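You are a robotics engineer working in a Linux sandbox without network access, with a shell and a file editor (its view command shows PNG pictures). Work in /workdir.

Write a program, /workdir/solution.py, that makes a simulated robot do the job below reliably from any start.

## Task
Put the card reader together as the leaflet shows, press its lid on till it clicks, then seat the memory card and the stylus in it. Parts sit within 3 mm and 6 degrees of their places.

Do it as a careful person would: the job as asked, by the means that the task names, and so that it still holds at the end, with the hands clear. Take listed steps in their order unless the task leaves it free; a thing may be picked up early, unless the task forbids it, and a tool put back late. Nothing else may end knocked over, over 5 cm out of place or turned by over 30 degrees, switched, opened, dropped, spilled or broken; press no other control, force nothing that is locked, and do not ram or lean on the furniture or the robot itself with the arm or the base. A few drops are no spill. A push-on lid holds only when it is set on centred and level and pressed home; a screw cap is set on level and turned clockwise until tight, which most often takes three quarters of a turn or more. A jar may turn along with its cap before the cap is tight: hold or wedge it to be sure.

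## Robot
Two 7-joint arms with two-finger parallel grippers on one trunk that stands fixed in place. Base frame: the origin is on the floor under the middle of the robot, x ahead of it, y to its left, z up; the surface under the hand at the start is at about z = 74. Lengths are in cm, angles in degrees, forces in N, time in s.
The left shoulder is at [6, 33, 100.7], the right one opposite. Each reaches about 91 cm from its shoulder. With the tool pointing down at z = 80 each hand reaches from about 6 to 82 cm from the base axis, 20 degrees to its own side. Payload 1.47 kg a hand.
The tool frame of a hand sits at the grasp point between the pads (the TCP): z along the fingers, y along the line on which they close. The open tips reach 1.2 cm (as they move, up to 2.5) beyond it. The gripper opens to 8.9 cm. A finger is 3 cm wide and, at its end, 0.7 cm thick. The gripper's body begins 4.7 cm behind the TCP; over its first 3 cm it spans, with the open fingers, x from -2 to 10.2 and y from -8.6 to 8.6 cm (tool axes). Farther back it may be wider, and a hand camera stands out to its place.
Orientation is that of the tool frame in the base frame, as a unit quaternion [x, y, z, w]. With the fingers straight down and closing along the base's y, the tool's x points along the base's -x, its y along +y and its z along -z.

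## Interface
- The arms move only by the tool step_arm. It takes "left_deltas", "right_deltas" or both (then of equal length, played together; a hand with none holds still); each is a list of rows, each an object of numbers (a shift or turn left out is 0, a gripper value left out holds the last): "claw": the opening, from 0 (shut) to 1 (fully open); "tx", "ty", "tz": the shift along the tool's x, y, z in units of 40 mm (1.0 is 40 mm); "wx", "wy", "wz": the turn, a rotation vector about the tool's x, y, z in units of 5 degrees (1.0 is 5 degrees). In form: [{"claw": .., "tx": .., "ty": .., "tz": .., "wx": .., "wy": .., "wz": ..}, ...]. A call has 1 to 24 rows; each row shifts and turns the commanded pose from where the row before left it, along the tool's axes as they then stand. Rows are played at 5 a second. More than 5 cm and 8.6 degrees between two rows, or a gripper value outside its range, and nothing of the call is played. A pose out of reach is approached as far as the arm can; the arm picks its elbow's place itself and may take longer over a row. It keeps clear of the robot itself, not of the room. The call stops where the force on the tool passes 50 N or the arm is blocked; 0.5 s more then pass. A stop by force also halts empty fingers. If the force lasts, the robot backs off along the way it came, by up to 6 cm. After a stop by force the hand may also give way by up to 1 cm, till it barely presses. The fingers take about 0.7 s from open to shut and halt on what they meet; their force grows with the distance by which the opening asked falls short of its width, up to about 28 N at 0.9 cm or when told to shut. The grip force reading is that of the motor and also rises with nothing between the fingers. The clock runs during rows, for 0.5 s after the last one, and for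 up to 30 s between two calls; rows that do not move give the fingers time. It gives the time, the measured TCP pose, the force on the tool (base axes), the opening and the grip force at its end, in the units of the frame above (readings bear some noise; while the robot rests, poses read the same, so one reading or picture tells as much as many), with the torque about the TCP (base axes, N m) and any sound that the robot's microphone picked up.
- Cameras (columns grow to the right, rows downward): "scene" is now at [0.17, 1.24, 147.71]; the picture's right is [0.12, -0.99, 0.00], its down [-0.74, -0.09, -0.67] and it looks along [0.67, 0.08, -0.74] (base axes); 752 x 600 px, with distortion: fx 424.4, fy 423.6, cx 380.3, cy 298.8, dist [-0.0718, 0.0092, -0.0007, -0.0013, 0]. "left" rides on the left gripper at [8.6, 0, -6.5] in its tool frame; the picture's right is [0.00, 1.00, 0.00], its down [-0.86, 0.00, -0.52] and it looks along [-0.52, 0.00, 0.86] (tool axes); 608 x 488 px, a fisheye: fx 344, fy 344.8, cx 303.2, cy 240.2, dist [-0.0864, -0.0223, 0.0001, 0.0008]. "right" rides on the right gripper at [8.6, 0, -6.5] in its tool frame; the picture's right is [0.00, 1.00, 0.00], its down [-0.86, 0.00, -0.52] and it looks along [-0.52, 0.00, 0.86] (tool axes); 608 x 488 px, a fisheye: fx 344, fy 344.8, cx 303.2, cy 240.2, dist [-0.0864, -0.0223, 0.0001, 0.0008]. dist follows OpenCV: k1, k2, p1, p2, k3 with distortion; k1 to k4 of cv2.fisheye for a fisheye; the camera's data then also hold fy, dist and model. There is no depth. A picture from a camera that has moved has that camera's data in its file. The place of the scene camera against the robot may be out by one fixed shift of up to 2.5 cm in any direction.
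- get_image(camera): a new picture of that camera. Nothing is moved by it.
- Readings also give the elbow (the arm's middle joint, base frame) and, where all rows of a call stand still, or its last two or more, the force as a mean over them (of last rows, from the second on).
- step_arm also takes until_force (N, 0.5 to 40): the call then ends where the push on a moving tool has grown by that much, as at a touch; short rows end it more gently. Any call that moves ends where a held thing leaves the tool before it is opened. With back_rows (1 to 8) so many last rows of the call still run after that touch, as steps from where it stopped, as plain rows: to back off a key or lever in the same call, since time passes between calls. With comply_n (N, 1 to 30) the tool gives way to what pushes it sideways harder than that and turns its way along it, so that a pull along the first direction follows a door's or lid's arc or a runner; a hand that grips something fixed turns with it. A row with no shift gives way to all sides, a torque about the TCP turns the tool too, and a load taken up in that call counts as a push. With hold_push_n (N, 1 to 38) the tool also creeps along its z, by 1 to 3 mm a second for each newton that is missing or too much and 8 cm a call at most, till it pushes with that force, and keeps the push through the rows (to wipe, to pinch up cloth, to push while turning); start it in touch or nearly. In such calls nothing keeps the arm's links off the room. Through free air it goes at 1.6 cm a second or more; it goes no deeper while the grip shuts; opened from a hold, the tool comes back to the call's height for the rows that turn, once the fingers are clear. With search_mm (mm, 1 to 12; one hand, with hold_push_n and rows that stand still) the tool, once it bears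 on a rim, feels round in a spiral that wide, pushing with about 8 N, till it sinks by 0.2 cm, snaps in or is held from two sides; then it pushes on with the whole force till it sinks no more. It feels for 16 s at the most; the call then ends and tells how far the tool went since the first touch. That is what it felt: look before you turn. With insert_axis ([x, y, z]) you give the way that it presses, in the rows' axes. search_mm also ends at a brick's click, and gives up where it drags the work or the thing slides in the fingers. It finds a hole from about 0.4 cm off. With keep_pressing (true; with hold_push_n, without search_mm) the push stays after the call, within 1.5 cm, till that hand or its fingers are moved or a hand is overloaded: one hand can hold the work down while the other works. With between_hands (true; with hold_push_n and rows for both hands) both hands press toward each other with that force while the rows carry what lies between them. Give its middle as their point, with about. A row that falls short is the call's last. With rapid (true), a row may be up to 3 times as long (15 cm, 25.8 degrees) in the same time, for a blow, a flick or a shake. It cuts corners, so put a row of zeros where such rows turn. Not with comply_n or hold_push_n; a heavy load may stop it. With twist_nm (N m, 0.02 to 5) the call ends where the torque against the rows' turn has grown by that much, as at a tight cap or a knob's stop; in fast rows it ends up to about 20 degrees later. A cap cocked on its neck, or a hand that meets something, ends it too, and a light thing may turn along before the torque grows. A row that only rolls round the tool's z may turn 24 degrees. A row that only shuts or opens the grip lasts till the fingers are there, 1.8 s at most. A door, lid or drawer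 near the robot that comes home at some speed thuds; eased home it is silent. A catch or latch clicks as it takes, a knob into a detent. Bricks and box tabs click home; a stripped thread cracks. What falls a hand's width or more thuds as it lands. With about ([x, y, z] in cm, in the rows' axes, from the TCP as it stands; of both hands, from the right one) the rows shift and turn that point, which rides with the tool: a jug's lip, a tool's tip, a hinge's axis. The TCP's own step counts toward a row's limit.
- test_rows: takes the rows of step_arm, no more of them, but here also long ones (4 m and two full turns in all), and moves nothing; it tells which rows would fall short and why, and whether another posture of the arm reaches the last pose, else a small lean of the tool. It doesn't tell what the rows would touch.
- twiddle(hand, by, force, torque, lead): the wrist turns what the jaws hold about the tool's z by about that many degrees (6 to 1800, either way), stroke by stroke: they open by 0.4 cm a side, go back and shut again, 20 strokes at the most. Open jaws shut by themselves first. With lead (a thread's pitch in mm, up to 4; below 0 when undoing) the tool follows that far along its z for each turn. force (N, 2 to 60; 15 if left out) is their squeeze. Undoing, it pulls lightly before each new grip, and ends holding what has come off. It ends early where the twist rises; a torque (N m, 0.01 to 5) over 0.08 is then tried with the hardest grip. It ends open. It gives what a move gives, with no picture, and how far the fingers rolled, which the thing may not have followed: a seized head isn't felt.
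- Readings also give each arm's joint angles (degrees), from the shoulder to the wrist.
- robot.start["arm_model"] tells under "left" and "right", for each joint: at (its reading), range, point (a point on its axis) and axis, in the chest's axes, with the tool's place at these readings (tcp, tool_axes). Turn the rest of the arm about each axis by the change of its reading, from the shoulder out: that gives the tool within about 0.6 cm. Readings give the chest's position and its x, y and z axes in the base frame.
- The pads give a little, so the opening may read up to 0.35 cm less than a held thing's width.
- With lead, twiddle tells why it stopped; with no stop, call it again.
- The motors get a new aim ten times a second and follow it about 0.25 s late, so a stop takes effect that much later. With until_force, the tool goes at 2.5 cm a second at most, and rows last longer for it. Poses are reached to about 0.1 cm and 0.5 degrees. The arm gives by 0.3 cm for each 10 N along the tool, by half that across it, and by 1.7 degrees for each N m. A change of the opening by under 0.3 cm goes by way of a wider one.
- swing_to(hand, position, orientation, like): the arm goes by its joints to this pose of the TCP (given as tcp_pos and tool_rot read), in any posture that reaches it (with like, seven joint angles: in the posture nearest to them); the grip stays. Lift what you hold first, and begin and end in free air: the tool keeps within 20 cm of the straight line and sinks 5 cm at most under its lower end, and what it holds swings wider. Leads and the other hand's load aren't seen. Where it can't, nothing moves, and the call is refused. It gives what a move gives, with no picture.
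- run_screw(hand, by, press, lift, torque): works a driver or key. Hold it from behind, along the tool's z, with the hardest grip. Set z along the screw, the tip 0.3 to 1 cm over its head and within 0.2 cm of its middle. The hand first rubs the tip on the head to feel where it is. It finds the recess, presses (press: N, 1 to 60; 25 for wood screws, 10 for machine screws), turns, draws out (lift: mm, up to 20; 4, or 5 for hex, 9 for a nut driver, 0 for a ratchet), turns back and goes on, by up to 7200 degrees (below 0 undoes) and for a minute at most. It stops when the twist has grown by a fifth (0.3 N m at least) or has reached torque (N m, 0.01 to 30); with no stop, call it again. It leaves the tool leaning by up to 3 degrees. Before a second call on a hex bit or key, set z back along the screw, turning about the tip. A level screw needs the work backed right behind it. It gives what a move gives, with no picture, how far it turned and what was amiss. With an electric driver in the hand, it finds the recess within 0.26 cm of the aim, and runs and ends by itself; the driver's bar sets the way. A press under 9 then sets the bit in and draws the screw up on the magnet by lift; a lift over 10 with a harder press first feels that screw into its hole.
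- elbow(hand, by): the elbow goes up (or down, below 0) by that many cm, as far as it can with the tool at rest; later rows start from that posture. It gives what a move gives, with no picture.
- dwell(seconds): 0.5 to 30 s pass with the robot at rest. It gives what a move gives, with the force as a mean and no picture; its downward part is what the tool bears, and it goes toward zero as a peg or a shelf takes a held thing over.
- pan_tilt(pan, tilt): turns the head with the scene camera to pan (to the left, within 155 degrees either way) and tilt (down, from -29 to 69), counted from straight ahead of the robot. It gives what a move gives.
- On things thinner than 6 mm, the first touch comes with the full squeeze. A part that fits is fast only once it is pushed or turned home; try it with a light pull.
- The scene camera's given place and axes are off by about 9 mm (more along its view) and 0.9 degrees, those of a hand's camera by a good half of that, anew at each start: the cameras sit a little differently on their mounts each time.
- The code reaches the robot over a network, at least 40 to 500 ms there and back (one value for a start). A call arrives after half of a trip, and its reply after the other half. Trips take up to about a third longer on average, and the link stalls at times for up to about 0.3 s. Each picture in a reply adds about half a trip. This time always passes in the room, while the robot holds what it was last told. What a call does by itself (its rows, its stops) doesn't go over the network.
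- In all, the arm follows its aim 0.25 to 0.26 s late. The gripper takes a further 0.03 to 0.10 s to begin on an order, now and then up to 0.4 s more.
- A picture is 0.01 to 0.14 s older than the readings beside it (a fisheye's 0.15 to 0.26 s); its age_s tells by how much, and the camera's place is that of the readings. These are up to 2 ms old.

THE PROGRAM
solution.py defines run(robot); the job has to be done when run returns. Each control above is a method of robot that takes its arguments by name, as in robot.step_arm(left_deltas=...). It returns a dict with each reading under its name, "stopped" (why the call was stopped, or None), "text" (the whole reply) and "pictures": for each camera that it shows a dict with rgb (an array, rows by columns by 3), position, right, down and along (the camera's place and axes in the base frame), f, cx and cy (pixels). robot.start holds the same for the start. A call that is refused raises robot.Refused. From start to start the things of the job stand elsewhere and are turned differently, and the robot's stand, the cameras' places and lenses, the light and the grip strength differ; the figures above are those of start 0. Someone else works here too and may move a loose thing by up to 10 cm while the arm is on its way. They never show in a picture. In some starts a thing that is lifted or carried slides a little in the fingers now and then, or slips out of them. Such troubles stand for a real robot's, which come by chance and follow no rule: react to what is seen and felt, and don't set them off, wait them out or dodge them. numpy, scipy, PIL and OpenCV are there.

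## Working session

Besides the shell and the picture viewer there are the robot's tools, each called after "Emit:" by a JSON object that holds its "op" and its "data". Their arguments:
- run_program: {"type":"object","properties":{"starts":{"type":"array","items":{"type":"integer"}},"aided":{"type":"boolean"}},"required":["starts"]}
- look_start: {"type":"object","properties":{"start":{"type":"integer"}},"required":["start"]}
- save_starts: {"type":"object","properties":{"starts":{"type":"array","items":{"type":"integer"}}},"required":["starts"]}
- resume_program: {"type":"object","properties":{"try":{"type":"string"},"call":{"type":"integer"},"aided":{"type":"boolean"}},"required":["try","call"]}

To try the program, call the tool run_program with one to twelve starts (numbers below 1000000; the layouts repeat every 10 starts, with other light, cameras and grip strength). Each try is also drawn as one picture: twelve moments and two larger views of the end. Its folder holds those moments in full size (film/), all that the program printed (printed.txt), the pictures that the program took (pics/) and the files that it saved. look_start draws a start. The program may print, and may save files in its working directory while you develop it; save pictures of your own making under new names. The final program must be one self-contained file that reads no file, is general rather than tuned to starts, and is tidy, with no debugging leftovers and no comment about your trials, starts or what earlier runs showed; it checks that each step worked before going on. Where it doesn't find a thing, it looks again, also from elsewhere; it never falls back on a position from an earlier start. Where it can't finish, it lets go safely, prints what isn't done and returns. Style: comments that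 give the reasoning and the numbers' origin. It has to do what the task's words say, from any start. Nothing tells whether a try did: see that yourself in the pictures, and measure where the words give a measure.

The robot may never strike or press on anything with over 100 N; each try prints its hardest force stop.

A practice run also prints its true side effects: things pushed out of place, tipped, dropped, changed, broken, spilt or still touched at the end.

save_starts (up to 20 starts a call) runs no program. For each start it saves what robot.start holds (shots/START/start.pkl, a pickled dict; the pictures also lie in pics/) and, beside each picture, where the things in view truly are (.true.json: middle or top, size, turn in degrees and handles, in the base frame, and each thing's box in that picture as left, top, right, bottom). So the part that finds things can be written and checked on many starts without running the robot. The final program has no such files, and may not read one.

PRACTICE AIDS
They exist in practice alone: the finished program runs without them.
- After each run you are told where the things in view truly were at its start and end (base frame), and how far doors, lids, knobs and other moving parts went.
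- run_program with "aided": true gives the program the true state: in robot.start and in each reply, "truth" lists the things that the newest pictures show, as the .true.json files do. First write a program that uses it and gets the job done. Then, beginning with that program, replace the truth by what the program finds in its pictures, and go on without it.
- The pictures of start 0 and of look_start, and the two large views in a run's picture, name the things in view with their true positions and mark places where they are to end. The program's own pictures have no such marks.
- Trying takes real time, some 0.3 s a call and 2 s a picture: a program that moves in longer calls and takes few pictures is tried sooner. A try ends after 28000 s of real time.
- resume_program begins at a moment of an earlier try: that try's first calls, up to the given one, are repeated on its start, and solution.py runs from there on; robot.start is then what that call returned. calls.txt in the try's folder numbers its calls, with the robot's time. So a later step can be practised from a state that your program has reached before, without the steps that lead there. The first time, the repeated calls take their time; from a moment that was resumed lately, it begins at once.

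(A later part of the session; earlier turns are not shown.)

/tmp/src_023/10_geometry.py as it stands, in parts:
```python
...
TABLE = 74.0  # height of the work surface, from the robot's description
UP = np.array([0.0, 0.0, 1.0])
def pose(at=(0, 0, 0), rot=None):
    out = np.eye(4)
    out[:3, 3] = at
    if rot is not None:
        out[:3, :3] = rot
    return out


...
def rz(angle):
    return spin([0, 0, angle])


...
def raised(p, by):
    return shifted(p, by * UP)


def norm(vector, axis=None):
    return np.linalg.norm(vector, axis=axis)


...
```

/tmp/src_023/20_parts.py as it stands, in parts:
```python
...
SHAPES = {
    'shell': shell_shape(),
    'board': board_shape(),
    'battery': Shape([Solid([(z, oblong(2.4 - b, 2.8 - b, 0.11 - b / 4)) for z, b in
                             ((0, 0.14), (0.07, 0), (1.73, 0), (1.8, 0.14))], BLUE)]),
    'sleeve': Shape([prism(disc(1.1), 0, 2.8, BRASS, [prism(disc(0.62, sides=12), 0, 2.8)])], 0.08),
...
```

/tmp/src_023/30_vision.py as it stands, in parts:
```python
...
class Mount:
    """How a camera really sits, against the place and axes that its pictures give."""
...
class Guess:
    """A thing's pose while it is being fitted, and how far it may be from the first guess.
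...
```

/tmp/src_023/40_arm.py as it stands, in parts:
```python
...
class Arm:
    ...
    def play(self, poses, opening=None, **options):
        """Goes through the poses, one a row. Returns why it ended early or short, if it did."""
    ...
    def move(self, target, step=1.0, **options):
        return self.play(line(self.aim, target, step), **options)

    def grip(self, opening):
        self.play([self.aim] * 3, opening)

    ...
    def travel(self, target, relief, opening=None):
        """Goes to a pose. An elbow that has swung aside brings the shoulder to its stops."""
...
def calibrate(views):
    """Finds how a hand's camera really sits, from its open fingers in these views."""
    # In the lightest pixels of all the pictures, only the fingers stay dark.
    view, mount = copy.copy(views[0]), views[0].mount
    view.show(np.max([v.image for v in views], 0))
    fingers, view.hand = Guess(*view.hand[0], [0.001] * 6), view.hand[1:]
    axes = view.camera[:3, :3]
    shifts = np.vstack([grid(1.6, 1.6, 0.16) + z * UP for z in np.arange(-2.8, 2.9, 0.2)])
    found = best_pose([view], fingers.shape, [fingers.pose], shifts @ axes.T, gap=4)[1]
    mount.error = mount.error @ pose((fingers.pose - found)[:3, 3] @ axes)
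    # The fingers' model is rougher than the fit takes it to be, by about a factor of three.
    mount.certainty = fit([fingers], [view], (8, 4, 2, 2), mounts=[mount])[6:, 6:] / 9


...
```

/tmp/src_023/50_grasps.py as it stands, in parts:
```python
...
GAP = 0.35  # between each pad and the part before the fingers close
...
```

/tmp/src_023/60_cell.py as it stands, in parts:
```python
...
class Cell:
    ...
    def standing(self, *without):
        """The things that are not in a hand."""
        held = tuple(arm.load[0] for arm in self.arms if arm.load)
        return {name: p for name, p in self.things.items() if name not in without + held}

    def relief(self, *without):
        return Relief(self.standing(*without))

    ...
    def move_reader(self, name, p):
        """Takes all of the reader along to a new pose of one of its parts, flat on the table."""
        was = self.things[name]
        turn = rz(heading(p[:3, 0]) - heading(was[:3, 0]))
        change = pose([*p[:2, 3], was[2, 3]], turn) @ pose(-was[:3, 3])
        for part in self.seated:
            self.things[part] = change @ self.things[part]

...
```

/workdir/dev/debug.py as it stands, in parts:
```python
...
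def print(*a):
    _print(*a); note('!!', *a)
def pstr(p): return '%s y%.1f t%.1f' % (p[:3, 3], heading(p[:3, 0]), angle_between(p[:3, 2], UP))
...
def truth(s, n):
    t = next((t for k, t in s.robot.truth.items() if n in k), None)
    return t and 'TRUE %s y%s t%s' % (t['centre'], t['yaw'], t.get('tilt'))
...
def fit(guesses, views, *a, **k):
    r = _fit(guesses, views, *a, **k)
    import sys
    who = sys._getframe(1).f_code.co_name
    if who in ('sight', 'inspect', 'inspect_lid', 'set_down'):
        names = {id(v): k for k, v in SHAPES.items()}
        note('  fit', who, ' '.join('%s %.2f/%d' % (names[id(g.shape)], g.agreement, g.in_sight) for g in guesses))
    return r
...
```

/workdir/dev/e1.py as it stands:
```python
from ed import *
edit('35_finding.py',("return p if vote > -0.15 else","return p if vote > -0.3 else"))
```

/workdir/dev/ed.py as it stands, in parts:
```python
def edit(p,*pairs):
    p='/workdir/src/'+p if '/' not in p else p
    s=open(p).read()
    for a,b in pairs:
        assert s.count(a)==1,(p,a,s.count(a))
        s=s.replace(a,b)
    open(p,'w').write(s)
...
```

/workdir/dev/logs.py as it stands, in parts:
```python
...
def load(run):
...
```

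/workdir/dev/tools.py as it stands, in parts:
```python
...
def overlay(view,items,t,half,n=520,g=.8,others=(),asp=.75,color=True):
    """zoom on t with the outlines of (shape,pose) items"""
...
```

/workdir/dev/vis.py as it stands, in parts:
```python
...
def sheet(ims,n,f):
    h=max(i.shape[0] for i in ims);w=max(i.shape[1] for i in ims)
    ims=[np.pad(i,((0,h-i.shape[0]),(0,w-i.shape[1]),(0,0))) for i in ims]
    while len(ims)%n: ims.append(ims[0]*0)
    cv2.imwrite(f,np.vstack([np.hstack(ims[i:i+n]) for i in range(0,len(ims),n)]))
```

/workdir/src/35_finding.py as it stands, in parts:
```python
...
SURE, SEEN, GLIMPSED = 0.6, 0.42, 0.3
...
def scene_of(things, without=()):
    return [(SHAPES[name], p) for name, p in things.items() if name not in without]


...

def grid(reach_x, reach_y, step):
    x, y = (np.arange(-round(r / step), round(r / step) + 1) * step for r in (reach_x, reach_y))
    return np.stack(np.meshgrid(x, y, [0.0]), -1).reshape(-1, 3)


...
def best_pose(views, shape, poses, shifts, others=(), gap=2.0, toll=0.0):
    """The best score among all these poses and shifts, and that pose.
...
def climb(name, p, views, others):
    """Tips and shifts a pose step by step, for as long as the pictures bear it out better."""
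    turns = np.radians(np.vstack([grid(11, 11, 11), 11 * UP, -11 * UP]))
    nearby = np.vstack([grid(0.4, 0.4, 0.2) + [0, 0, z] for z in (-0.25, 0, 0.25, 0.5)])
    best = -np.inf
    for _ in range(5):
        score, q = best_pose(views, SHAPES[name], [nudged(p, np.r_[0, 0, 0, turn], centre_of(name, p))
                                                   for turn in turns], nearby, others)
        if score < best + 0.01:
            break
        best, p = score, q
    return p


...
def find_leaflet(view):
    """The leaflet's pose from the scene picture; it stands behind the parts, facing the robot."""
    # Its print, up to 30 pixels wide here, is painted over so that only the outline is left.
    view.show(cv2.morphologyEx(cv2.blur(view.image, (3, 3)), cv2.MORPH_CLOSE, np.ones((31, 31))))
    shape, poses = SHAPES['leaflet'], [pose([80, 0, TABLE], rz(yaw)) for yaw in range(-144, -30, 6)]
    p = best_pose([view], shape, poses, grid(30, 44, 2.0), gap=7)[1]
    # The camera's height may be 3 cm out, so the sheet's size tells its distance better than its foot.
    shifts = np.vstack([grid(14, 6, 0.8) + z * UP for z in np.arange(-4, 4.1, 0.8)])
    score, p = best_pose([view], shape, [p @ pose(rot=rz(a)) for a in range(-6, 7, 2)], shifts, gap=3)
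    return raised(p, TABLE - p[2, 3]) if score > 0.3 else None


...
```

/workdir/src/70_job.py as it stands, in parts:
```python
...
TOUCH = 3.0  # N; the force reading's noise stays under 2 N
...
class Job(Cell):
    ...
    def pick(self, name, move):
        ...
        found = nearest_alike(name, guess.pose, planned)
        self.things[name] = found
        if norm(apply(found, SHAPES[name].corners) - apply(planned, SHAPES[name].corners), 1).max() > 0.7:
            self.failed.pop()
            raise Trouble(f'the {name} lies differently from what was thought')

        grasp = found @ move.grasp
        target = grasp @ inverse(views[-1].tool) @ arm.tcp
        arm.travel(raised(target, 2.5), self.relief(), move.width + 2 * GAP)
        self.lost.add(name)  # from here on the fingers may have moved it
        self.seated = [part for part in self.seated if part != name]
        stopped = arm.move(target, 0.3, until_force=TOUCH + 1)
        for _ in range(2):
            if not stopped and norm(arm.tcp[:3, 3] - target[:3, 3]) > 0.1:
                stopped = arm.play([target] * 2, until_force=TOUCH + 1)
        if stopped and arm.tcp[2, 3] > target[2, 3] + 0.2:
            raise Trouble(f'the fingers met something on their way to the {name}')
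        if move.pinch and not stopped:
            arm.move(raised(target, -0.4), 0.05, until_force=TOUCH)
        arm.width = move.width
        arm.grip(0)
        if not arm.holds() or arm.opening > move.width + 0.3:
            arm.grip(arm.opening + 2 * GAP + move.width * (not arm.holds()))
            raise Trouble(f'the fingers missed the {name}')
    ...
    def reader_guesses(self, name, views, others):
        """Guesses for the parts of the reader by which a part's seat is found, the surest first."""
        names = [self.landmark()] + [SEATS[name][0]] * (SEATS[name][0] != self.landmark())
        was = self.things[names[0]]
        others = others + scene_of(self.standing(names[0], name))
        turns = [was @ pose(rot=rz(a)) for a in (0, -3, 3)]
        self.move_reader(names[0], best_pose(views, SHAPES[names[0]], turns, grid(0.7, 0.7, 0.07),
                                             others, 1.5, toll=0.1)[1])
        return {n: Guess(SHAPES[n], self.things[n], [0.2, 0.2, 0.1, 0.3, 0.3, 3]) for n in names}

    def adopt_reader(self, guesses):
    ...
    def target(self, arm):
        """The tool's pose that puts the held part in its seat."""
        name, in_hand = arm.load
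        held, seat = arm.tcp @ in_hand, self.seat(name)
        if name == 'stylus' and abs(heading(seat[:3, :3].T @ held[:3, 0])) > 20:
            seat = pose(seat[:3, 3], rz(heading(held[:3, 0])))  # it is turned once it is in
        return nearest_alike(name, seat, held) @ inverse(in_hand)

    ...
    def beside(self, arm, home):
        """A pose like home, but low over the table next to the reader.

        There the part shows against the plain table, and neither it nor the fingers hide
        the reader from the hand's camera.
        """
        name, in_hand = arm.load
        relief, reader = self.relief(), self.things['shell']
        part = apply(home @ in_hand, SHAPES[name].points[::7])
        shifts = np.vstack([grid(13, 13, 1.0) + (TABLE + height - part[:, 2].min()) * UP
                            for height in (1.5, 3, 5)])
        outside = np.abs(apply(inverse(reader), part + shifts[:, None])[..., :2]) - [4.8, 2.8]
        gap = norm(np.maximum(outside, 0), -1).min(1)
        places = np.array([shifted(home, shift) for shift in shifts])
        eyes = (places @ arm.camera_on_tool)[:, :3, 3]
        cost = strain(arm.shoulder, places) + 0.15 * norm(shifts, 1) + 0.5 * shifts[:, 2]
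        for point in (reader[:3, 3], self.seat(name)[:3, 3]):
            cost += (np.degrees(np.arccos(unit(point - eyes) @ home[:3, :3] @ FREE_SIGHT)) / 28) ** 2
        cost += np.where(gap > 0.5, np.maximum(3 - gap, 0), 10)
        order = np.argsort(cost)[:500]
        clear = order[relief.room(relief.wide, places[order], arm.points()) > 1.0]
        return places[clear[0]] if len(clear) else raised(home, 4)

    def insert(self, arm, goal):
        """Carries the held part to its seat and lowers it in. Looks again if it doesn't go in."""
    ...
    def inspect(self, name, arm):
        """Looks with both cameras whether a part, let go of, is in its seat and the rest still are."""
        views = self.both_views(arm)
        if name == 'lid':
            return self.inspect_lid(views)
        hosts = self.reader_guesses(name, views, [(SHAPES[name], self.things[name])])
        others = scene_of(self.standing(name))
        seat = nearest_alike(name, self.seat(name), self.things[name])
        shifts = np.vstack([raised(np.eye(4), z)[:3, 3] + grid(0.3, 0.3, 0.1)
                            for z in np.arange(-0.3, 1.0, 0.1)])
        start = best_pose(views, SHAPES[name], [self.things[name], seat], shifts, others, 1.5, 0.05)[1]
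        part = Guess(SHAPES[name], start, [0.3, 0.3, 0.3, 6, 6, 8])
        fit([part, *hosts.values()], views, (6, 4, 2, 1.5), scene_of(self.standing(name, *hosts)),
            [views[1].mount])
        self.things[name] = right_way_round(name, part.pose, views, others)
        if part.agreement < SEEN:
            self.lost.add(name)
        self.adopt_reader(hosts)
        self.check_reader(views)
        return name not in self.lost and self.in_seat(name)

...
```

```bash
cd /workdir; OMP_NUM_THREADS=1 python - <<'E'
import sys
sys.path.insert(0,'dev')
from logs import *
V,C=load('024_start73')
own,side=V[365],V[366]
side.hand+=own.hand
print(own.truth['lid'], pstr(own.things['lid']), pstr(own.things['shell']))
for n in V.keys():
    if 236<n<420 : 
        v=V[n]; print(n,pstr(v.things['lid']), v.truth.get('lid',{}).get('centre'))
p=own.things['lid']
ims=[overlay(v,[(SHAPES['lid'],p)],p[:3,3]+[0,0,1.5],8,n=700) for v in (own,side)]
sheet(ims,2,'/tmp/a.png')
E
```

```text
{'name': 'reader lid', 'centre': [44.9, -7.3, 75.8], 'size': [9.6, 5.6, 2.4], 'yaw': 0.0, 'tilt': 0, 'foot_top_z': [74.6, 77.0]} [44.935 -7.22  74.512] yaw 0.02 tilt 0.30 [44.935 -7.224 74.019] yaw 0.02 tilt 0.36
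245 [44.98  -7.339 74.619] yaw -0.31 tilt 0.00 [44.9, -7.3, 75.8]
246 [44.98  -7.339 74.619] yaw -0.31 tilt 0.00 [44.9, -7.3, 75.8]
249 [44.964 -7.309 74.536] yaw -0.14 tilt 0.30 [44.9, -7.3, 75.8]
251 [44.964 -7.309 74.536] yaw -0.14 tilt 0.30 [44.9, -7.3, 75.8]
253 [44.964 -7.309 74.536] yaw -0.14 tilt 0.30 [44.9, -7.3, 75.8]
261 [44.964 -7.309 74.536] yaw -0.14 tilt 0.30 [44.9, -7.3, 75.8]
262 [44.964 -7.309 74.536] yaw -0.14 tilt 0.30 [44.9, -7.3, 75.8]
269 [44.979 -7.301 74.54 ] yaw -0.16 tilt 0.28 [44.9, -7.3, 75.8]
270 [44.979 -7.301 74.54 ] yaw -0.16 tilt 0.28 [44.9, -7.3, 75.8]
274 [44.972 -7.302 74.546] yaw -0.08 tilt 0.32 [44.9, -7.3, 75.8]
276 [44.972 -7.302 74.546] yaw -0.08 tilt 0.32 [44.9, -7.3, 75.8]
278 [44.972 -7.302 74.546] yaw -0.08 tilt 0.32 [44.9, -7.3, 75.8]
291 [44.972 -7.302 74.546] yaw -0.08 tilt 0.32 [44.9, -7.3, 75.8]
294 [44.972 -7.302 74.546] yaw -0.08 tilt 0.32 [44.9, -7.3, 75.8]
296 [44.972 -7.302 74.546] yaw -0.08 tilt 0.32 [44.9, -7.3, 75.8]
299 [44.955 -7.319 74.546] yaw -0.06 tilt 0.32 [44.9, -7.3, 75.8]
301 [44.955 -7.319 74.546] yaw -0.06 tilt 0.32 [44.9, -7.3, 75.8]
303 [44.955 -7.319 74.546] yaw -0.06 tilt 0.32 [44.9, -7.3, 75.8]
311 [44.955 -7.319 74.546] yaw -0.06 tilt 0.32 [44.9, -7.3, 75.8]
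312 [44.955 -7.319 74.546] yaw -0.06 tilt 0.32 [44.9, -7.3, 75.8]
322 [44.97  -7.342 74.512] yaw -0.05 tilt 0.30 [44.9, -7.3, 75.8]
324 [44.97  -7.342 74.512] yaw -0.05 tilt 0.30 [44.9, -7.3, 75.8]
326 [44.97  -7.342 74.512] yaw -0.05 tilt 0.30 [44.9, -7.3, 75.8]
329 [44.935 -7.22  74.512] yaw 0.02 tilt 0.30 [44.9, -7.3, 75.8]
331 [44.935 -7.22  74.512] yaw 0.02 tilt 0.30 [44.9, -7.3, 75.8]
333 [44.935 -7.22  74.512] yaw 0.02 tilt 0.30 [44.9, -7.3, 75.8]
341 [44.935 -7.22  74.512] yaw 0.02 tilt 0.30 [44.9, -7.3, 75.8]
346 [44.935 -7.22  74.512] yaw 0.02 tilt 0.30 [44.9, -7.3, 75.8]
350 [44.935 -7.22  74.512] yaw 0.02 tilt 0.30 [44.9, -7.3, 75.8]
352 [44.935 -7.22  74.512] yaw 0.02 tilt 0.30 [44.9, -7.3, 75.8]
354 [44.935 -7.22  74.512] yaw 0.02 tilt 0.30 [44.9, -7.3, 75.8]
365 [44.935 -7.22  74.512] yaw 0.02 tilt 0.30 [44.9, -7.3, 75.8]
366 [44.935 -7.22  74.512] yaw 0.02 tilt 0.30 [44.9, -7.3, 75.8]
379 [44.876 -6.924 74.41 ] yaw -0.12 tilt 0.32 [45.0, -7.4, 75.8]
380 [44.876 -6.924 74.41 ] yaw -0.12 tilt 0.32 [45.0, -7.4, 75.8]
394 [44.88  -6.925 74.352] yaw -0.31 tilt 0.42 [45.0, -7.4, 75.8]
399 [44.88  -6.925 74.352] yaw -0.31 tilt 0.42 [45.0, -7.4, 75.8]
408 [44.88  -6.925 74.352] yaw -0.31 tilt 0.42 [45.0, -7.4, 75.8]
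410 [44.88  -6.925 74.352] yaw -0.31 tilt 0.42 [45.0, -7.4, 75.8]
412 [44.88  -6.925 74.352] yaw -0.31 tilt 0.42 [45.0, -7.4, 75.8]
414 [45.026 -7.41  74.352] yaw 0.13 tilt 0.42 [45.0, -7.4, 75.8]
416 [45.026 -7.41  74.352] yaw 0.13 tilt 0.42 [45.0, -7.4, 75.8]
418 [45.026 -7.41  74.352] yaw 0.13 tilt 0.42 [45.0, -7.4, 75.8]
```

View /tmp/a.png

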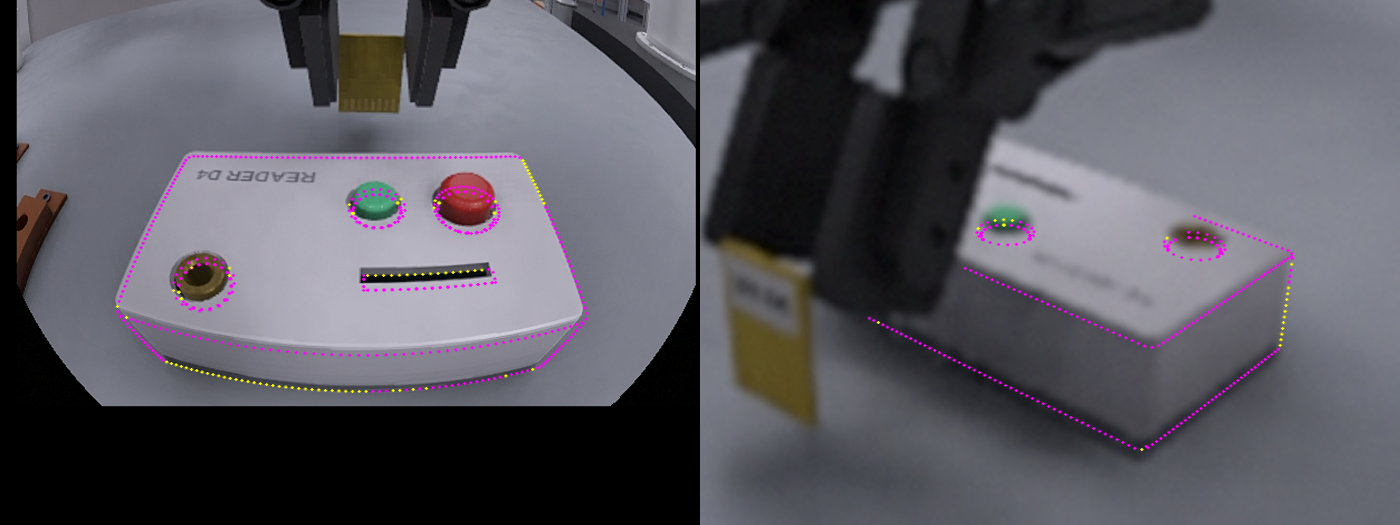

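```bash
cd /workdir; cat > dev/rz_test.py <<'E'
from logs import *
import glob,os
runs=[os.path.basename(r) for a in sys.argv[1:] for r in sorted(glob.glob(f'/workdir/runs/{a}*'))]
for run in runs:
    V,C=load(run); ks=sorted(V.keys()); out=[]
    for n in ks:
        if n+1 not in ks: continue
        own,side=V[n],V[n+1]
        if own.side==side.side or not own.seated or not own.load: continue
        name=own.load[0]; side.hand=side.hand+own.hand
        mark=next(x for x in ('lid','board','shell') if x in own.seated)
        things={k:p for k,p in own.things.items() if k!=name}
        others=scene_of(things,[mark])+[(SHAPES[name],own.tool@own.load[1])]
        was=things[mark]; res=[]
        e0=side.mount.error.copy()
        for zs in ([0],[-.2,-.1,0,.1,.2]):
            side.mount=Mount(e0,.15,.2)
            sh=np.vstack([grid(.7,.7,.07)+z*UP for z in zs])
            p=best_pose([own,side],SHAPES[mark],[was@pose(rot=rz(a)) for a in (0,-3,3)],sh,others,1.5,toll=.1)[1]
            g=Guess(SHAPES[mark],p,[.2,.2,.1,.3,.3,3]); fit([g],[own,side],(4,2,1.5),others,[side.mount])
            res.append((g.agreement,g.pose[:3,3]))
        d=res[1][1]-res[0][1]
        out.append(res[1][0]-res[0][0])
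        if abs(out[-1])>.03 or norm(d[:2])>.04: print(run,n,name,mark,'%.2f -> %.2f'%(res[0][0],res[1][0]),np.round(10*d,1),flush=True)
    print(run,len(out),'mean gain %.3f'%np.mean(out),flush=True)
E
OMP_NUM_THREADS=1 python dev/rz_test.py 024 023_start10[0-3] > /tmp/o1 2>&1 & OMP_NUM_THREADS=1 python dev/rz_test.py 023_start10[4-9] 023_start11 > /tmp/o2 2>&1; wait; cat /tmp/o1 /tmp/o2
```

```text
024_start73 152 sleeve board 0.68 -> 0.65 [0.  0.  0.6]
024_start73 365 card lid 0.22 -> 0.78 [ 2.8 -5.1  0.8]
024_start73 379 card lid 0.31 -> 0.78 [ 1.4 -5.1  1.9]
024_start73 13 mean gain 0.079
024_start76 10 mean gain 0.001
024_start78 296 lid board 0.75 -> 0.73 [0.3 0.4 0.4]
024_start78 9 mean gain -0.005
024_start79 156 battery board 0.73 -> 0.71 [ 0.6 -0.   0.3]
024_start79 182 battery board 0.73 -> 0.72 [ 0.3 -0.3  0.4]
024_start79 226 sleeve board 0.77 -> 0.78 [0.4 0.3 0.5]
024_start79 10 mean gain -0.003
023_start100 8 mean gain 0.002
023_start101 10 mean gain -0.003
023_start102 179 battery board 0.68 -> 0.67 [-0.4  0.3 -0.4]
023_start102 259 pipe board 0.67 -> 0.61 [-0.2 -0.1  0.6]
023_start102 9 mean gain -0.008
023_start103 79 battery board 0.64 -> 0.60 [ 0.  -0.1  0.5]
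023_start103 8 mean gain -0.009
023_start104 267 lid board 0.68 -> 0.65 [-0.2 -0.4  0.4]
023_start104 8 mean gain -0.002
023_start105 153 sleeve board 0.76 -> 0.76 [0.4 0.2 0.4]
023_start105 225 lid board 0.56 -> 0.61 [ 1.  -1.1  0.7]
023_start105 8 mean gain 0.006
023_start106 10 mean gain 0.000
023_start107 133 sleeve board 0.74 -> 0.76 [0.4 0.3 0.5]
023_start107 9 mean gain 0.002
023_start108 8 mean gain 0.002
023_start109 176 pipe board 0.61 -> 0.58 [ 0.  -0.   0.5]
023_start109 202 lid board 0.78 -> 0.80 [-0.4  0.6 -0.5]
023_start109 8 mean gain -0.000
023_start113 8 mean gain 0.000
023_start117 86 battery board 0.77 -> 0.77 [ 0.8 -0.8  1.1]
023_start117 111 sleeve board 0.75 -> 0.74 [0.4 0.3 0.5]
023_start117 162 pipe board 0.67 -> 0.56 [ 0.  -0.1  1.1]
023_start117 187 lid board 0.76 -> 0.74 [0.3 0.4 0.5]
023_start117 8 mean gain -0.018
```

```bash
cd /workdir; cp -r src /tmp/src_024; cat dev/ed.py; cd dev; python - <<'E'
from ed import *
edit('35_finding.py',
('''def grid(reach_x, reach_y, step):
    x, y = (np.arange(-round(r / step), round(r / step) + 1) * step for r in (reach_x, reach_y))
    return np.stack(np.meshgrid(x, y, [0.0]), -1).reshape(-1, 3)
''','''def grid(reach_x, reach_y, step, heights=(0.0,)):
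    """Points round the origin, in level layers."""
    x, y = (np.arange(-round(r / step), round(r / step) + 1) * step for r in (reach_x, reach_y))
    return np.stack(np.meshgrid(x, y, heights), -1).reshape(-1, 3)
'''),
('''np.vstack([grid(0.4, 0.4, 0.2) + [0, 0, z] for z in (-0.25, 0, 0.25, 0.5)])''','''grid(0.4, 0.4, 0.2, (-0.25, 0, 0.25, 0.5))'''),
('''np.vstack([grid(14, 6, 0.8) + z * UP for z in np.arange(-4, 4.1, 0.8)])''','''grid(14, 6, 0.8, np.arange(-4, 4.1, 0.8))'''))
edit('40_arm.py',
('''np.vstack([grid(1.6, 1.6, 0.16) + z * UP for z in np.arange(-2.8, 2.9, 0.2)])''','''grid(1.6, 1.6, 0.16, np.arange(-2.8, 2.9, 0.2))'''),
('''    def grip(self, opening):
''','''    def settle(self, target, **options):
        """Makes up for what the last move has landed off its target by, down to 1 mm."""
        for _ in range(2):
            if norm(self.tcp[:3, 3] - target[:3, 3]) > 0.1:
                stopped = self.play([target] * 2, **options)
                if stopped:
                    return stopped
        return None

    def grip(self, opening):
'''))
edit('70_job.py',
('''        arm.travel(raised(target, 2.5), self.relief(), move.width + 2 * GAP)
''','''        arm.travel(raised(target, 2.5), self.relief(), move.width + 2 * GAP)
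        arm.settle(raised(target, 2.5))
'''),
('''        stopped = arm.move(target, 0.3, until_force=TOUCH + 1)
        for _ in range(2):
            if not stopped and norm(arm.tcp[:3, 3] - target[:3, 3]) > 0.1:
                stopped = arm.play([target] * 2, until_force=TOUCH + 1)
''','''        stopped = arm.move(target, 0.3, until_force=TOUCH + 1) or arm.settle(target, until_force=TOUCH + 1)
'''),
('''        was = self.things[names[0]]
        others = others + scene_of(self.standing(names[0], name))
        turns = [was @ pose(rot=rz(a)) for a in (0, -3, 3)]
        self.move_reader(names[0], best_pose(views, SHAPES[names[0]], turns, grid(0.7, 0.7, 0.07),
                                             others, 1.5, toll=0.1)[1])
        return {n: Guess(SHAPES[n], self.things[n], [0.2, 0.2, 0.1, 0.3, 0.3, 3]) for n in names}
''','''        shape, was = SHAPES[names[0]], self.things[names[0]]
        others = others + scene_of(self.standing(names[0], name))
        turns, slack = [was @ pose(rot=rz(a)) for a in (0, -3, 3)], [0.2, 0.2, 0.1, 0.3, 0.3, 3]
        found, agreement = was, -1.0
        # Its height may seem 2 mm off, which from close by can throw the fit.
        for heights in ([0], [-0.2, -0.1, 0.1, 0.2]):
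            if agreement < SURE:
                start = best_pose(views, shape, turns, grid(0.7, 0.7, 0.07, heights), others, 1.5, 0.1)[1]
                trial = Guess(shape, start, slack)
                fit([trial], views, (4, 2, 1.5), others)
                if trial.agreement > agreement + 0.04:
                    found, agreement = start, trial.agreement
        self.move_reader(names[0], found)
        return {n: Guess(SHAPES[n], raised(self.things[n], found[2, 3] - was[2, 3]), slack) for n in names}
'''),
('''        shifts = np.vstack([grid(13, 13, 1.0) + (TABLE + height - part[:, 2].min()) * UP
                            for height in (1.5, 3, 5)])
''','''        shifts = grid(13, 13, 1.0, TABLE + np.array([1.5, 3, 5]) - part[:, 2].min())
'''),
('''        shifts = np.vstack([raised(np.eye(4), z)[:3, 3] + grid(0.3, 0.3, 0.1)
                            for z in np.arange(-0.3, 1.0, 0.1)])
''','''        shifts = grid(0.3, 0.3, 0.1, np.arange(-0.3, 1.0, 0.1))
'''))
E
cd /workdir; awk '{ if (length($0)>110) print FILENAME":"FNR": "length($0) }' src/*.py; awk '{ if (length($0)>100) n++ } END {print n}' src/*.py; python -m pyflakes --version; python -m pycodestyle --version; python -m black --version; python -m ruff --version
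```

```text
def edit(p,*pairs):
    p='/workdir/src/'+p if '/' not in p else p
    s=open(p).read()
    for a,b in pairs:
        assert s.count(a)==1,(p,a,s.count(a))
        s=s.replace(a,b)
    open(p,'w').write(s)
def between(p,a,b,new):
    p='/workdir/src/'+p if '/' not in p else p
    s=open(p).read();assert s.count(a)==1,(a,s.count(a));i=s.index(a);j=s.index(b,i+1) if b else len(s)
    open(p,'w').write(s[:i]+new+s[j:])
src/35_finding.py:251: 112
src/35_finding.py:294: 111
src/35_finding.py:324: 116
src/40_arm.py:115: 114
69
python3.13: No module named pyflakes
python3.13: No module named pycodestyle
python3.13: No module named black
python3.13: No module named ruff
```

```bash
cd /workdir/dev; python - <<'E'
from ed import *
edit('70_job.py',
('''        arm.travel(raised(target, 2.5), self.relief(), move.width + 2 * GAP)
''','''        arm.travel(raised(target, 3), self.relief(), move.width + 2 * GAP)
'''))
E
cd /workdir; awk '{ if (length($0)>100) print FILENAME":"FNR":"$0 }' src/*.py | sed 's/^src\///'
```

```text
25_hand.py:24:    """Plate, pad and rib of both fingers. They look 2.2 mm shorter than a touch shows them to be."""
30_vision.py:142:        """How much of the change in tone across each edge point (last axis but one) is as expected."""
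30_vision.py:156:        # Grain gives steps of up to about 0.025; a real edge shows at least 0.3 of the expected one.
35_finding.py:116:    hue, saturation, value = cv2.split(cv2.cvtColor(cv2.blur(view.image, (2, 2)), cv2.COLOR_RGB2HSV))
35_finding.py:133:        odd = [norm((seen - tone) * [0.5, 1, 1], 1) for tone in (own, np.nan_to_num(tones(expected)))]
35_finding.py:134:        fresh |= (odd[0] < odd[1]) & np.isin(which, [i for i, n in enumerate(known) if n != 'leaflet'])
35_finding.py:153:        tall = [(SHAPES[n], p) for n, p in things.items() if n in ('leaflet', 'stand') and n != name]
35_finding.py:214:    """The battery's pose, turned so that its print is on top and reads the same way as the lid's."""
35_finding.py:227:                # The print correlates by 0.6 to 0.9, and 0.15 less if turned round; a bare face by 0.2.
35_finding.py:228:                total += facing ** 2 * (cv2.matchTemplate(red, text, cv2.TM_CCOEFF_NORMED).max() - 0.4)
35_finding.py:235:    """The stylus's pose, turned round unless its head has the screws behind and the print in front."""
35_finding.py:240:        corners = [apply(p, grid(0.36, 0.2, 0.04) + [0.52 * side, 0.72 * side, 6.9]) for side in (-1, 1)]
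35_finding.py:242:        if facing > 0.33 and all(in_plain_sight(view, corner[::8], others).all() for corner in corners):
35_finding.py:243:            # On the head's top, the corner with the white print varies 2 to 10 times as much as a bare one.
35_finding.py:244:            spread = [np.ptp(np.percentile(view.sample(view.project(corner)[None]).mean(-1), (15, 85)))
35_finding.py:251:        if facing > 0.6 and norm(to) < 27 and in_plain_sight(view, face[::5, ::5].reshape(-1, 3), others).all():
35_finding.py:262:    """The button's pose, reversed if its bore, or the seam 5.5 mm from that end, shows at the other."""
35_finding.py:294:    """The card's pose, turned so that its label is at the top in front and its contacts at the foot behind."""
35_finding.py:324:    for rest in RESTS[name][:{'stylus': 2, 'battery': 3, 'button': 2, 'card': 2}.get(name)] + PROPPED.get(name, []):
35_finding.py:341:            p = best_pose(views, shape, [p], np.arange(0, 4, 0.15)[:, None] * ray / ray[2], others)[1]
35_finding.py:353:        score, q = best_pose(views, SHAPES[name], [nudged(p, np.r_[0, 0, 0, turn], centre_of(name, p))
35_finding.py:400:    # The camera's height may be 3 cm out, so the sheet's size tells its distance better than its foot.
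35_finding.py:402:    score, p = best_pose([view], shape, [p @ pose(rot=rz(a)) for a in range(-6, 7, 2)], shifts, gap=3)
35_finding.py:410:        start = best_pose(views, shape, [p @ pose(rot=rz(turn))], grid(7, 7, 0.4), gap=4, toll=0.003)[1]
40_arm.py:107:    """Poses from a to b: up, across and down, just high enough for the points to clear all by 1.5 cm.
40_arm.py:115:    leans = np.vstack([np.linspace(lean0, halfway, 3 * count, False), np.linspace(halfway, lean1, 3 * count + 1)])
40_arm.py:144:        self.shoulder = robot.start['chest position'] + robot.start['arm_model'][side]['point'][0] @ axes
40_arm.py:162:        length = norm(np.diff([p[:3] for p in [self.aim] + poses], axis=0) * [20, 20, 20, 1], (1, 2)).sum()
50_grasps.py:20:    'stylus': [((0, 0, 6.18), 'y', 2.05, (1.12, 0.72), 120), ((0, 0, 6.18), 'x', 2.75, (0.75, 0.72), 120),
50_grasps.py:21:               ((0, 0, 4.42), 'y', 1.37, (0.6, 0.6), 105), ((0, 0, 4.42), 'x', 1.37, (0.6, 0.6), 105),
50_grasps.py:37:            face = np.unique(np.stack(np.meshgrid(np.linspace(-a, a, 21), [0.0], np.linspace(-b, b, 21)),
50_grasps.py:48:                    if name in ROUND:  # the other hand's camera must see some of it under the fingers
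50_grasps.py:51:                        found += [(frame @ pose(rot @ at, rot @ rz(flip)), width, cost + 0.1 * abs(aside))
60_cell.py:76:        """The first look round: the leaflet to keep clear of, the cameras' seats, then all parts."""
60_cell.py:79:        leaflet = find_leaflet(View(self.robot.get_image(camera='scene')['pictures']['scene'], Mount()))
60_cell.py:133:        if not near or self.covered(name) or name in self.seated and name in ('shell', self.landmark()):
60_cell.py:153:                and 'lid' in self.standing(*self.lost - {*self.seated}) and self.misfit('lid')[0] < 6.5)
60_cell.py:187:        """How far a part is from its seat: sideways and upward (cm), tilted and turned (degrees)."""
60_cell.py:194:        """Within two thirds of the task's 3 mm; parts lean in their play by nearly its 6 degrees."""
60_cell.py:205:        points = np.vstack([apply(p, shape.points[::5]) for shape, p in scene_of(self.standing(*without))])
70_job.py:28:        """Pictures from over a grasp and from two sides of it, for a part's height and its marks."""
70_job.py:32:            spots = np.array([raised(above @ pose(by), up) for up in (0, 2, 4, 7, 10) for by in sides])
70_job.py:47:        start = best_pose(views, SHAPES[name], [planned], grid(1.2, 1.2, 0.08), others, toll=0.05)[1]
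70_job.py:57:        if norm(apply(found, SHAPES[name].corners) - apply(planned, SHAPES[name].corners), 1).max() > 0.7:
70_job.py:67:        stopped = arm.move(target, 0.3, until_force=TOUCH + 1) or arm.settle(target, until_force=TOUCH + 1)
70_job.py:98:        """Sets the idle hand's camera to look aslant at points, clear of the holder's way to a pose.
70_job.py:140:        """Where the held part is. Between flat pads it can slide, pivot about their axis, or sit askew.
70_job.py:177:                start = best_pose(views, shape, turns, grid(0.7, 0.7, 0.07, heights), others, 1.5, 0.1)[1]
70_job.py:183:        return {n: Guess(SHAPES[n], raised(self.things[n], found[2, 3] - was[2, 3]), slack) for n in names}
70_job.py:224:        tool, relief = raised(self.target(arm), SLIDES_HOME.get(arm.load[0], 0))[None], self.relief()
70_job.py:227:        return stretch < 64.4 and abs(twist) < 165 and relief.room(relief.bare, tool, points)[0] > -0.15
70_job.py:245:            cost += (np.degrees(np.arccos(unit(point - eyes) @ home[:3, :3] @ FREE_SIGHT)) / 28) ** 2
70_job.py:260:        for doubt, trust in ((0.08, 1.0), (0.15, 0.3)):  # after a miss, it has likely slid in the fingers
70_job.py:307:        arm.play([pose(held[:3, 3], rz(a) @ held[:3, :3]) @ inverse(in_hand) for a in np.r_[angles, turn]])
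70_job.py:310:        """Looks with both cameras whether a part, let go of, is in its seat and the rest still are."""
70_job.py:318:        start = best_pose(views, SHAPES[name], [self.things[name], seat], shifts, others, 1.5, 0.05)[1]
70_job.py:346:        """Level and at its height, the lid lies round the shell's rim, and tells where the reader is."""
70_job.py:356:        """Presses on the lid with the tips of both fingers, one over each long wall, till it clicks."""
70_job.py:386:        arm.play(line(arm.aim, raised(tool, 1), 0.4, 3) + line(raised(tool, 1), raised(tool, -1), 0.15),
70_job.py:398:        goals = np.array([rest @ turn for rest in rests_at(name, spot) for turn in SYMMETRIES[name]])
70_job.py:411:            return [(self.seat(name) @ pose(rot=rz(yaw)), 3 * bool(yaw)) for yaw in range(0, 360, 30)]
70_job.py:420:        work = self.things['shell'][:2, 3] if self.seated else self.free_spot(WORK_SPOT, 12, 'shell')
70_job.py:463:        """Draws a part that the fingers can't get round into the open, with their shut tips on its top."""
70_job.py:471:            tools.append(pose(top - tips[tips[:, 2] < tips[:, 2].min() + 0.01].mean(0), attitude(yaw, lean)))
70_job.py:476:                costs = sum(hand_costs(self.arms, step @ tools, 0, relief, False) for step in way[::2])
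70_job.py:480:                gain -= 8 * (name in ROUND) * abs(np.cross(p[:3, 2], rz(bearing)[0])[2])  # it would roll off
70_job.py:497:        if self.inspect(name, arm) and (name != 'lid' or self.clicked() or self.misfit(name)[1] < 0.05):
70_job.py:526:        for part in (self.landmark(), name, *(part for part in STEPS if not self.vain_searches[part])):
70_job.py:541:        strays = [part for part in self.neighbours('shell', 0.1) if part not in self.seated + [name]]
```

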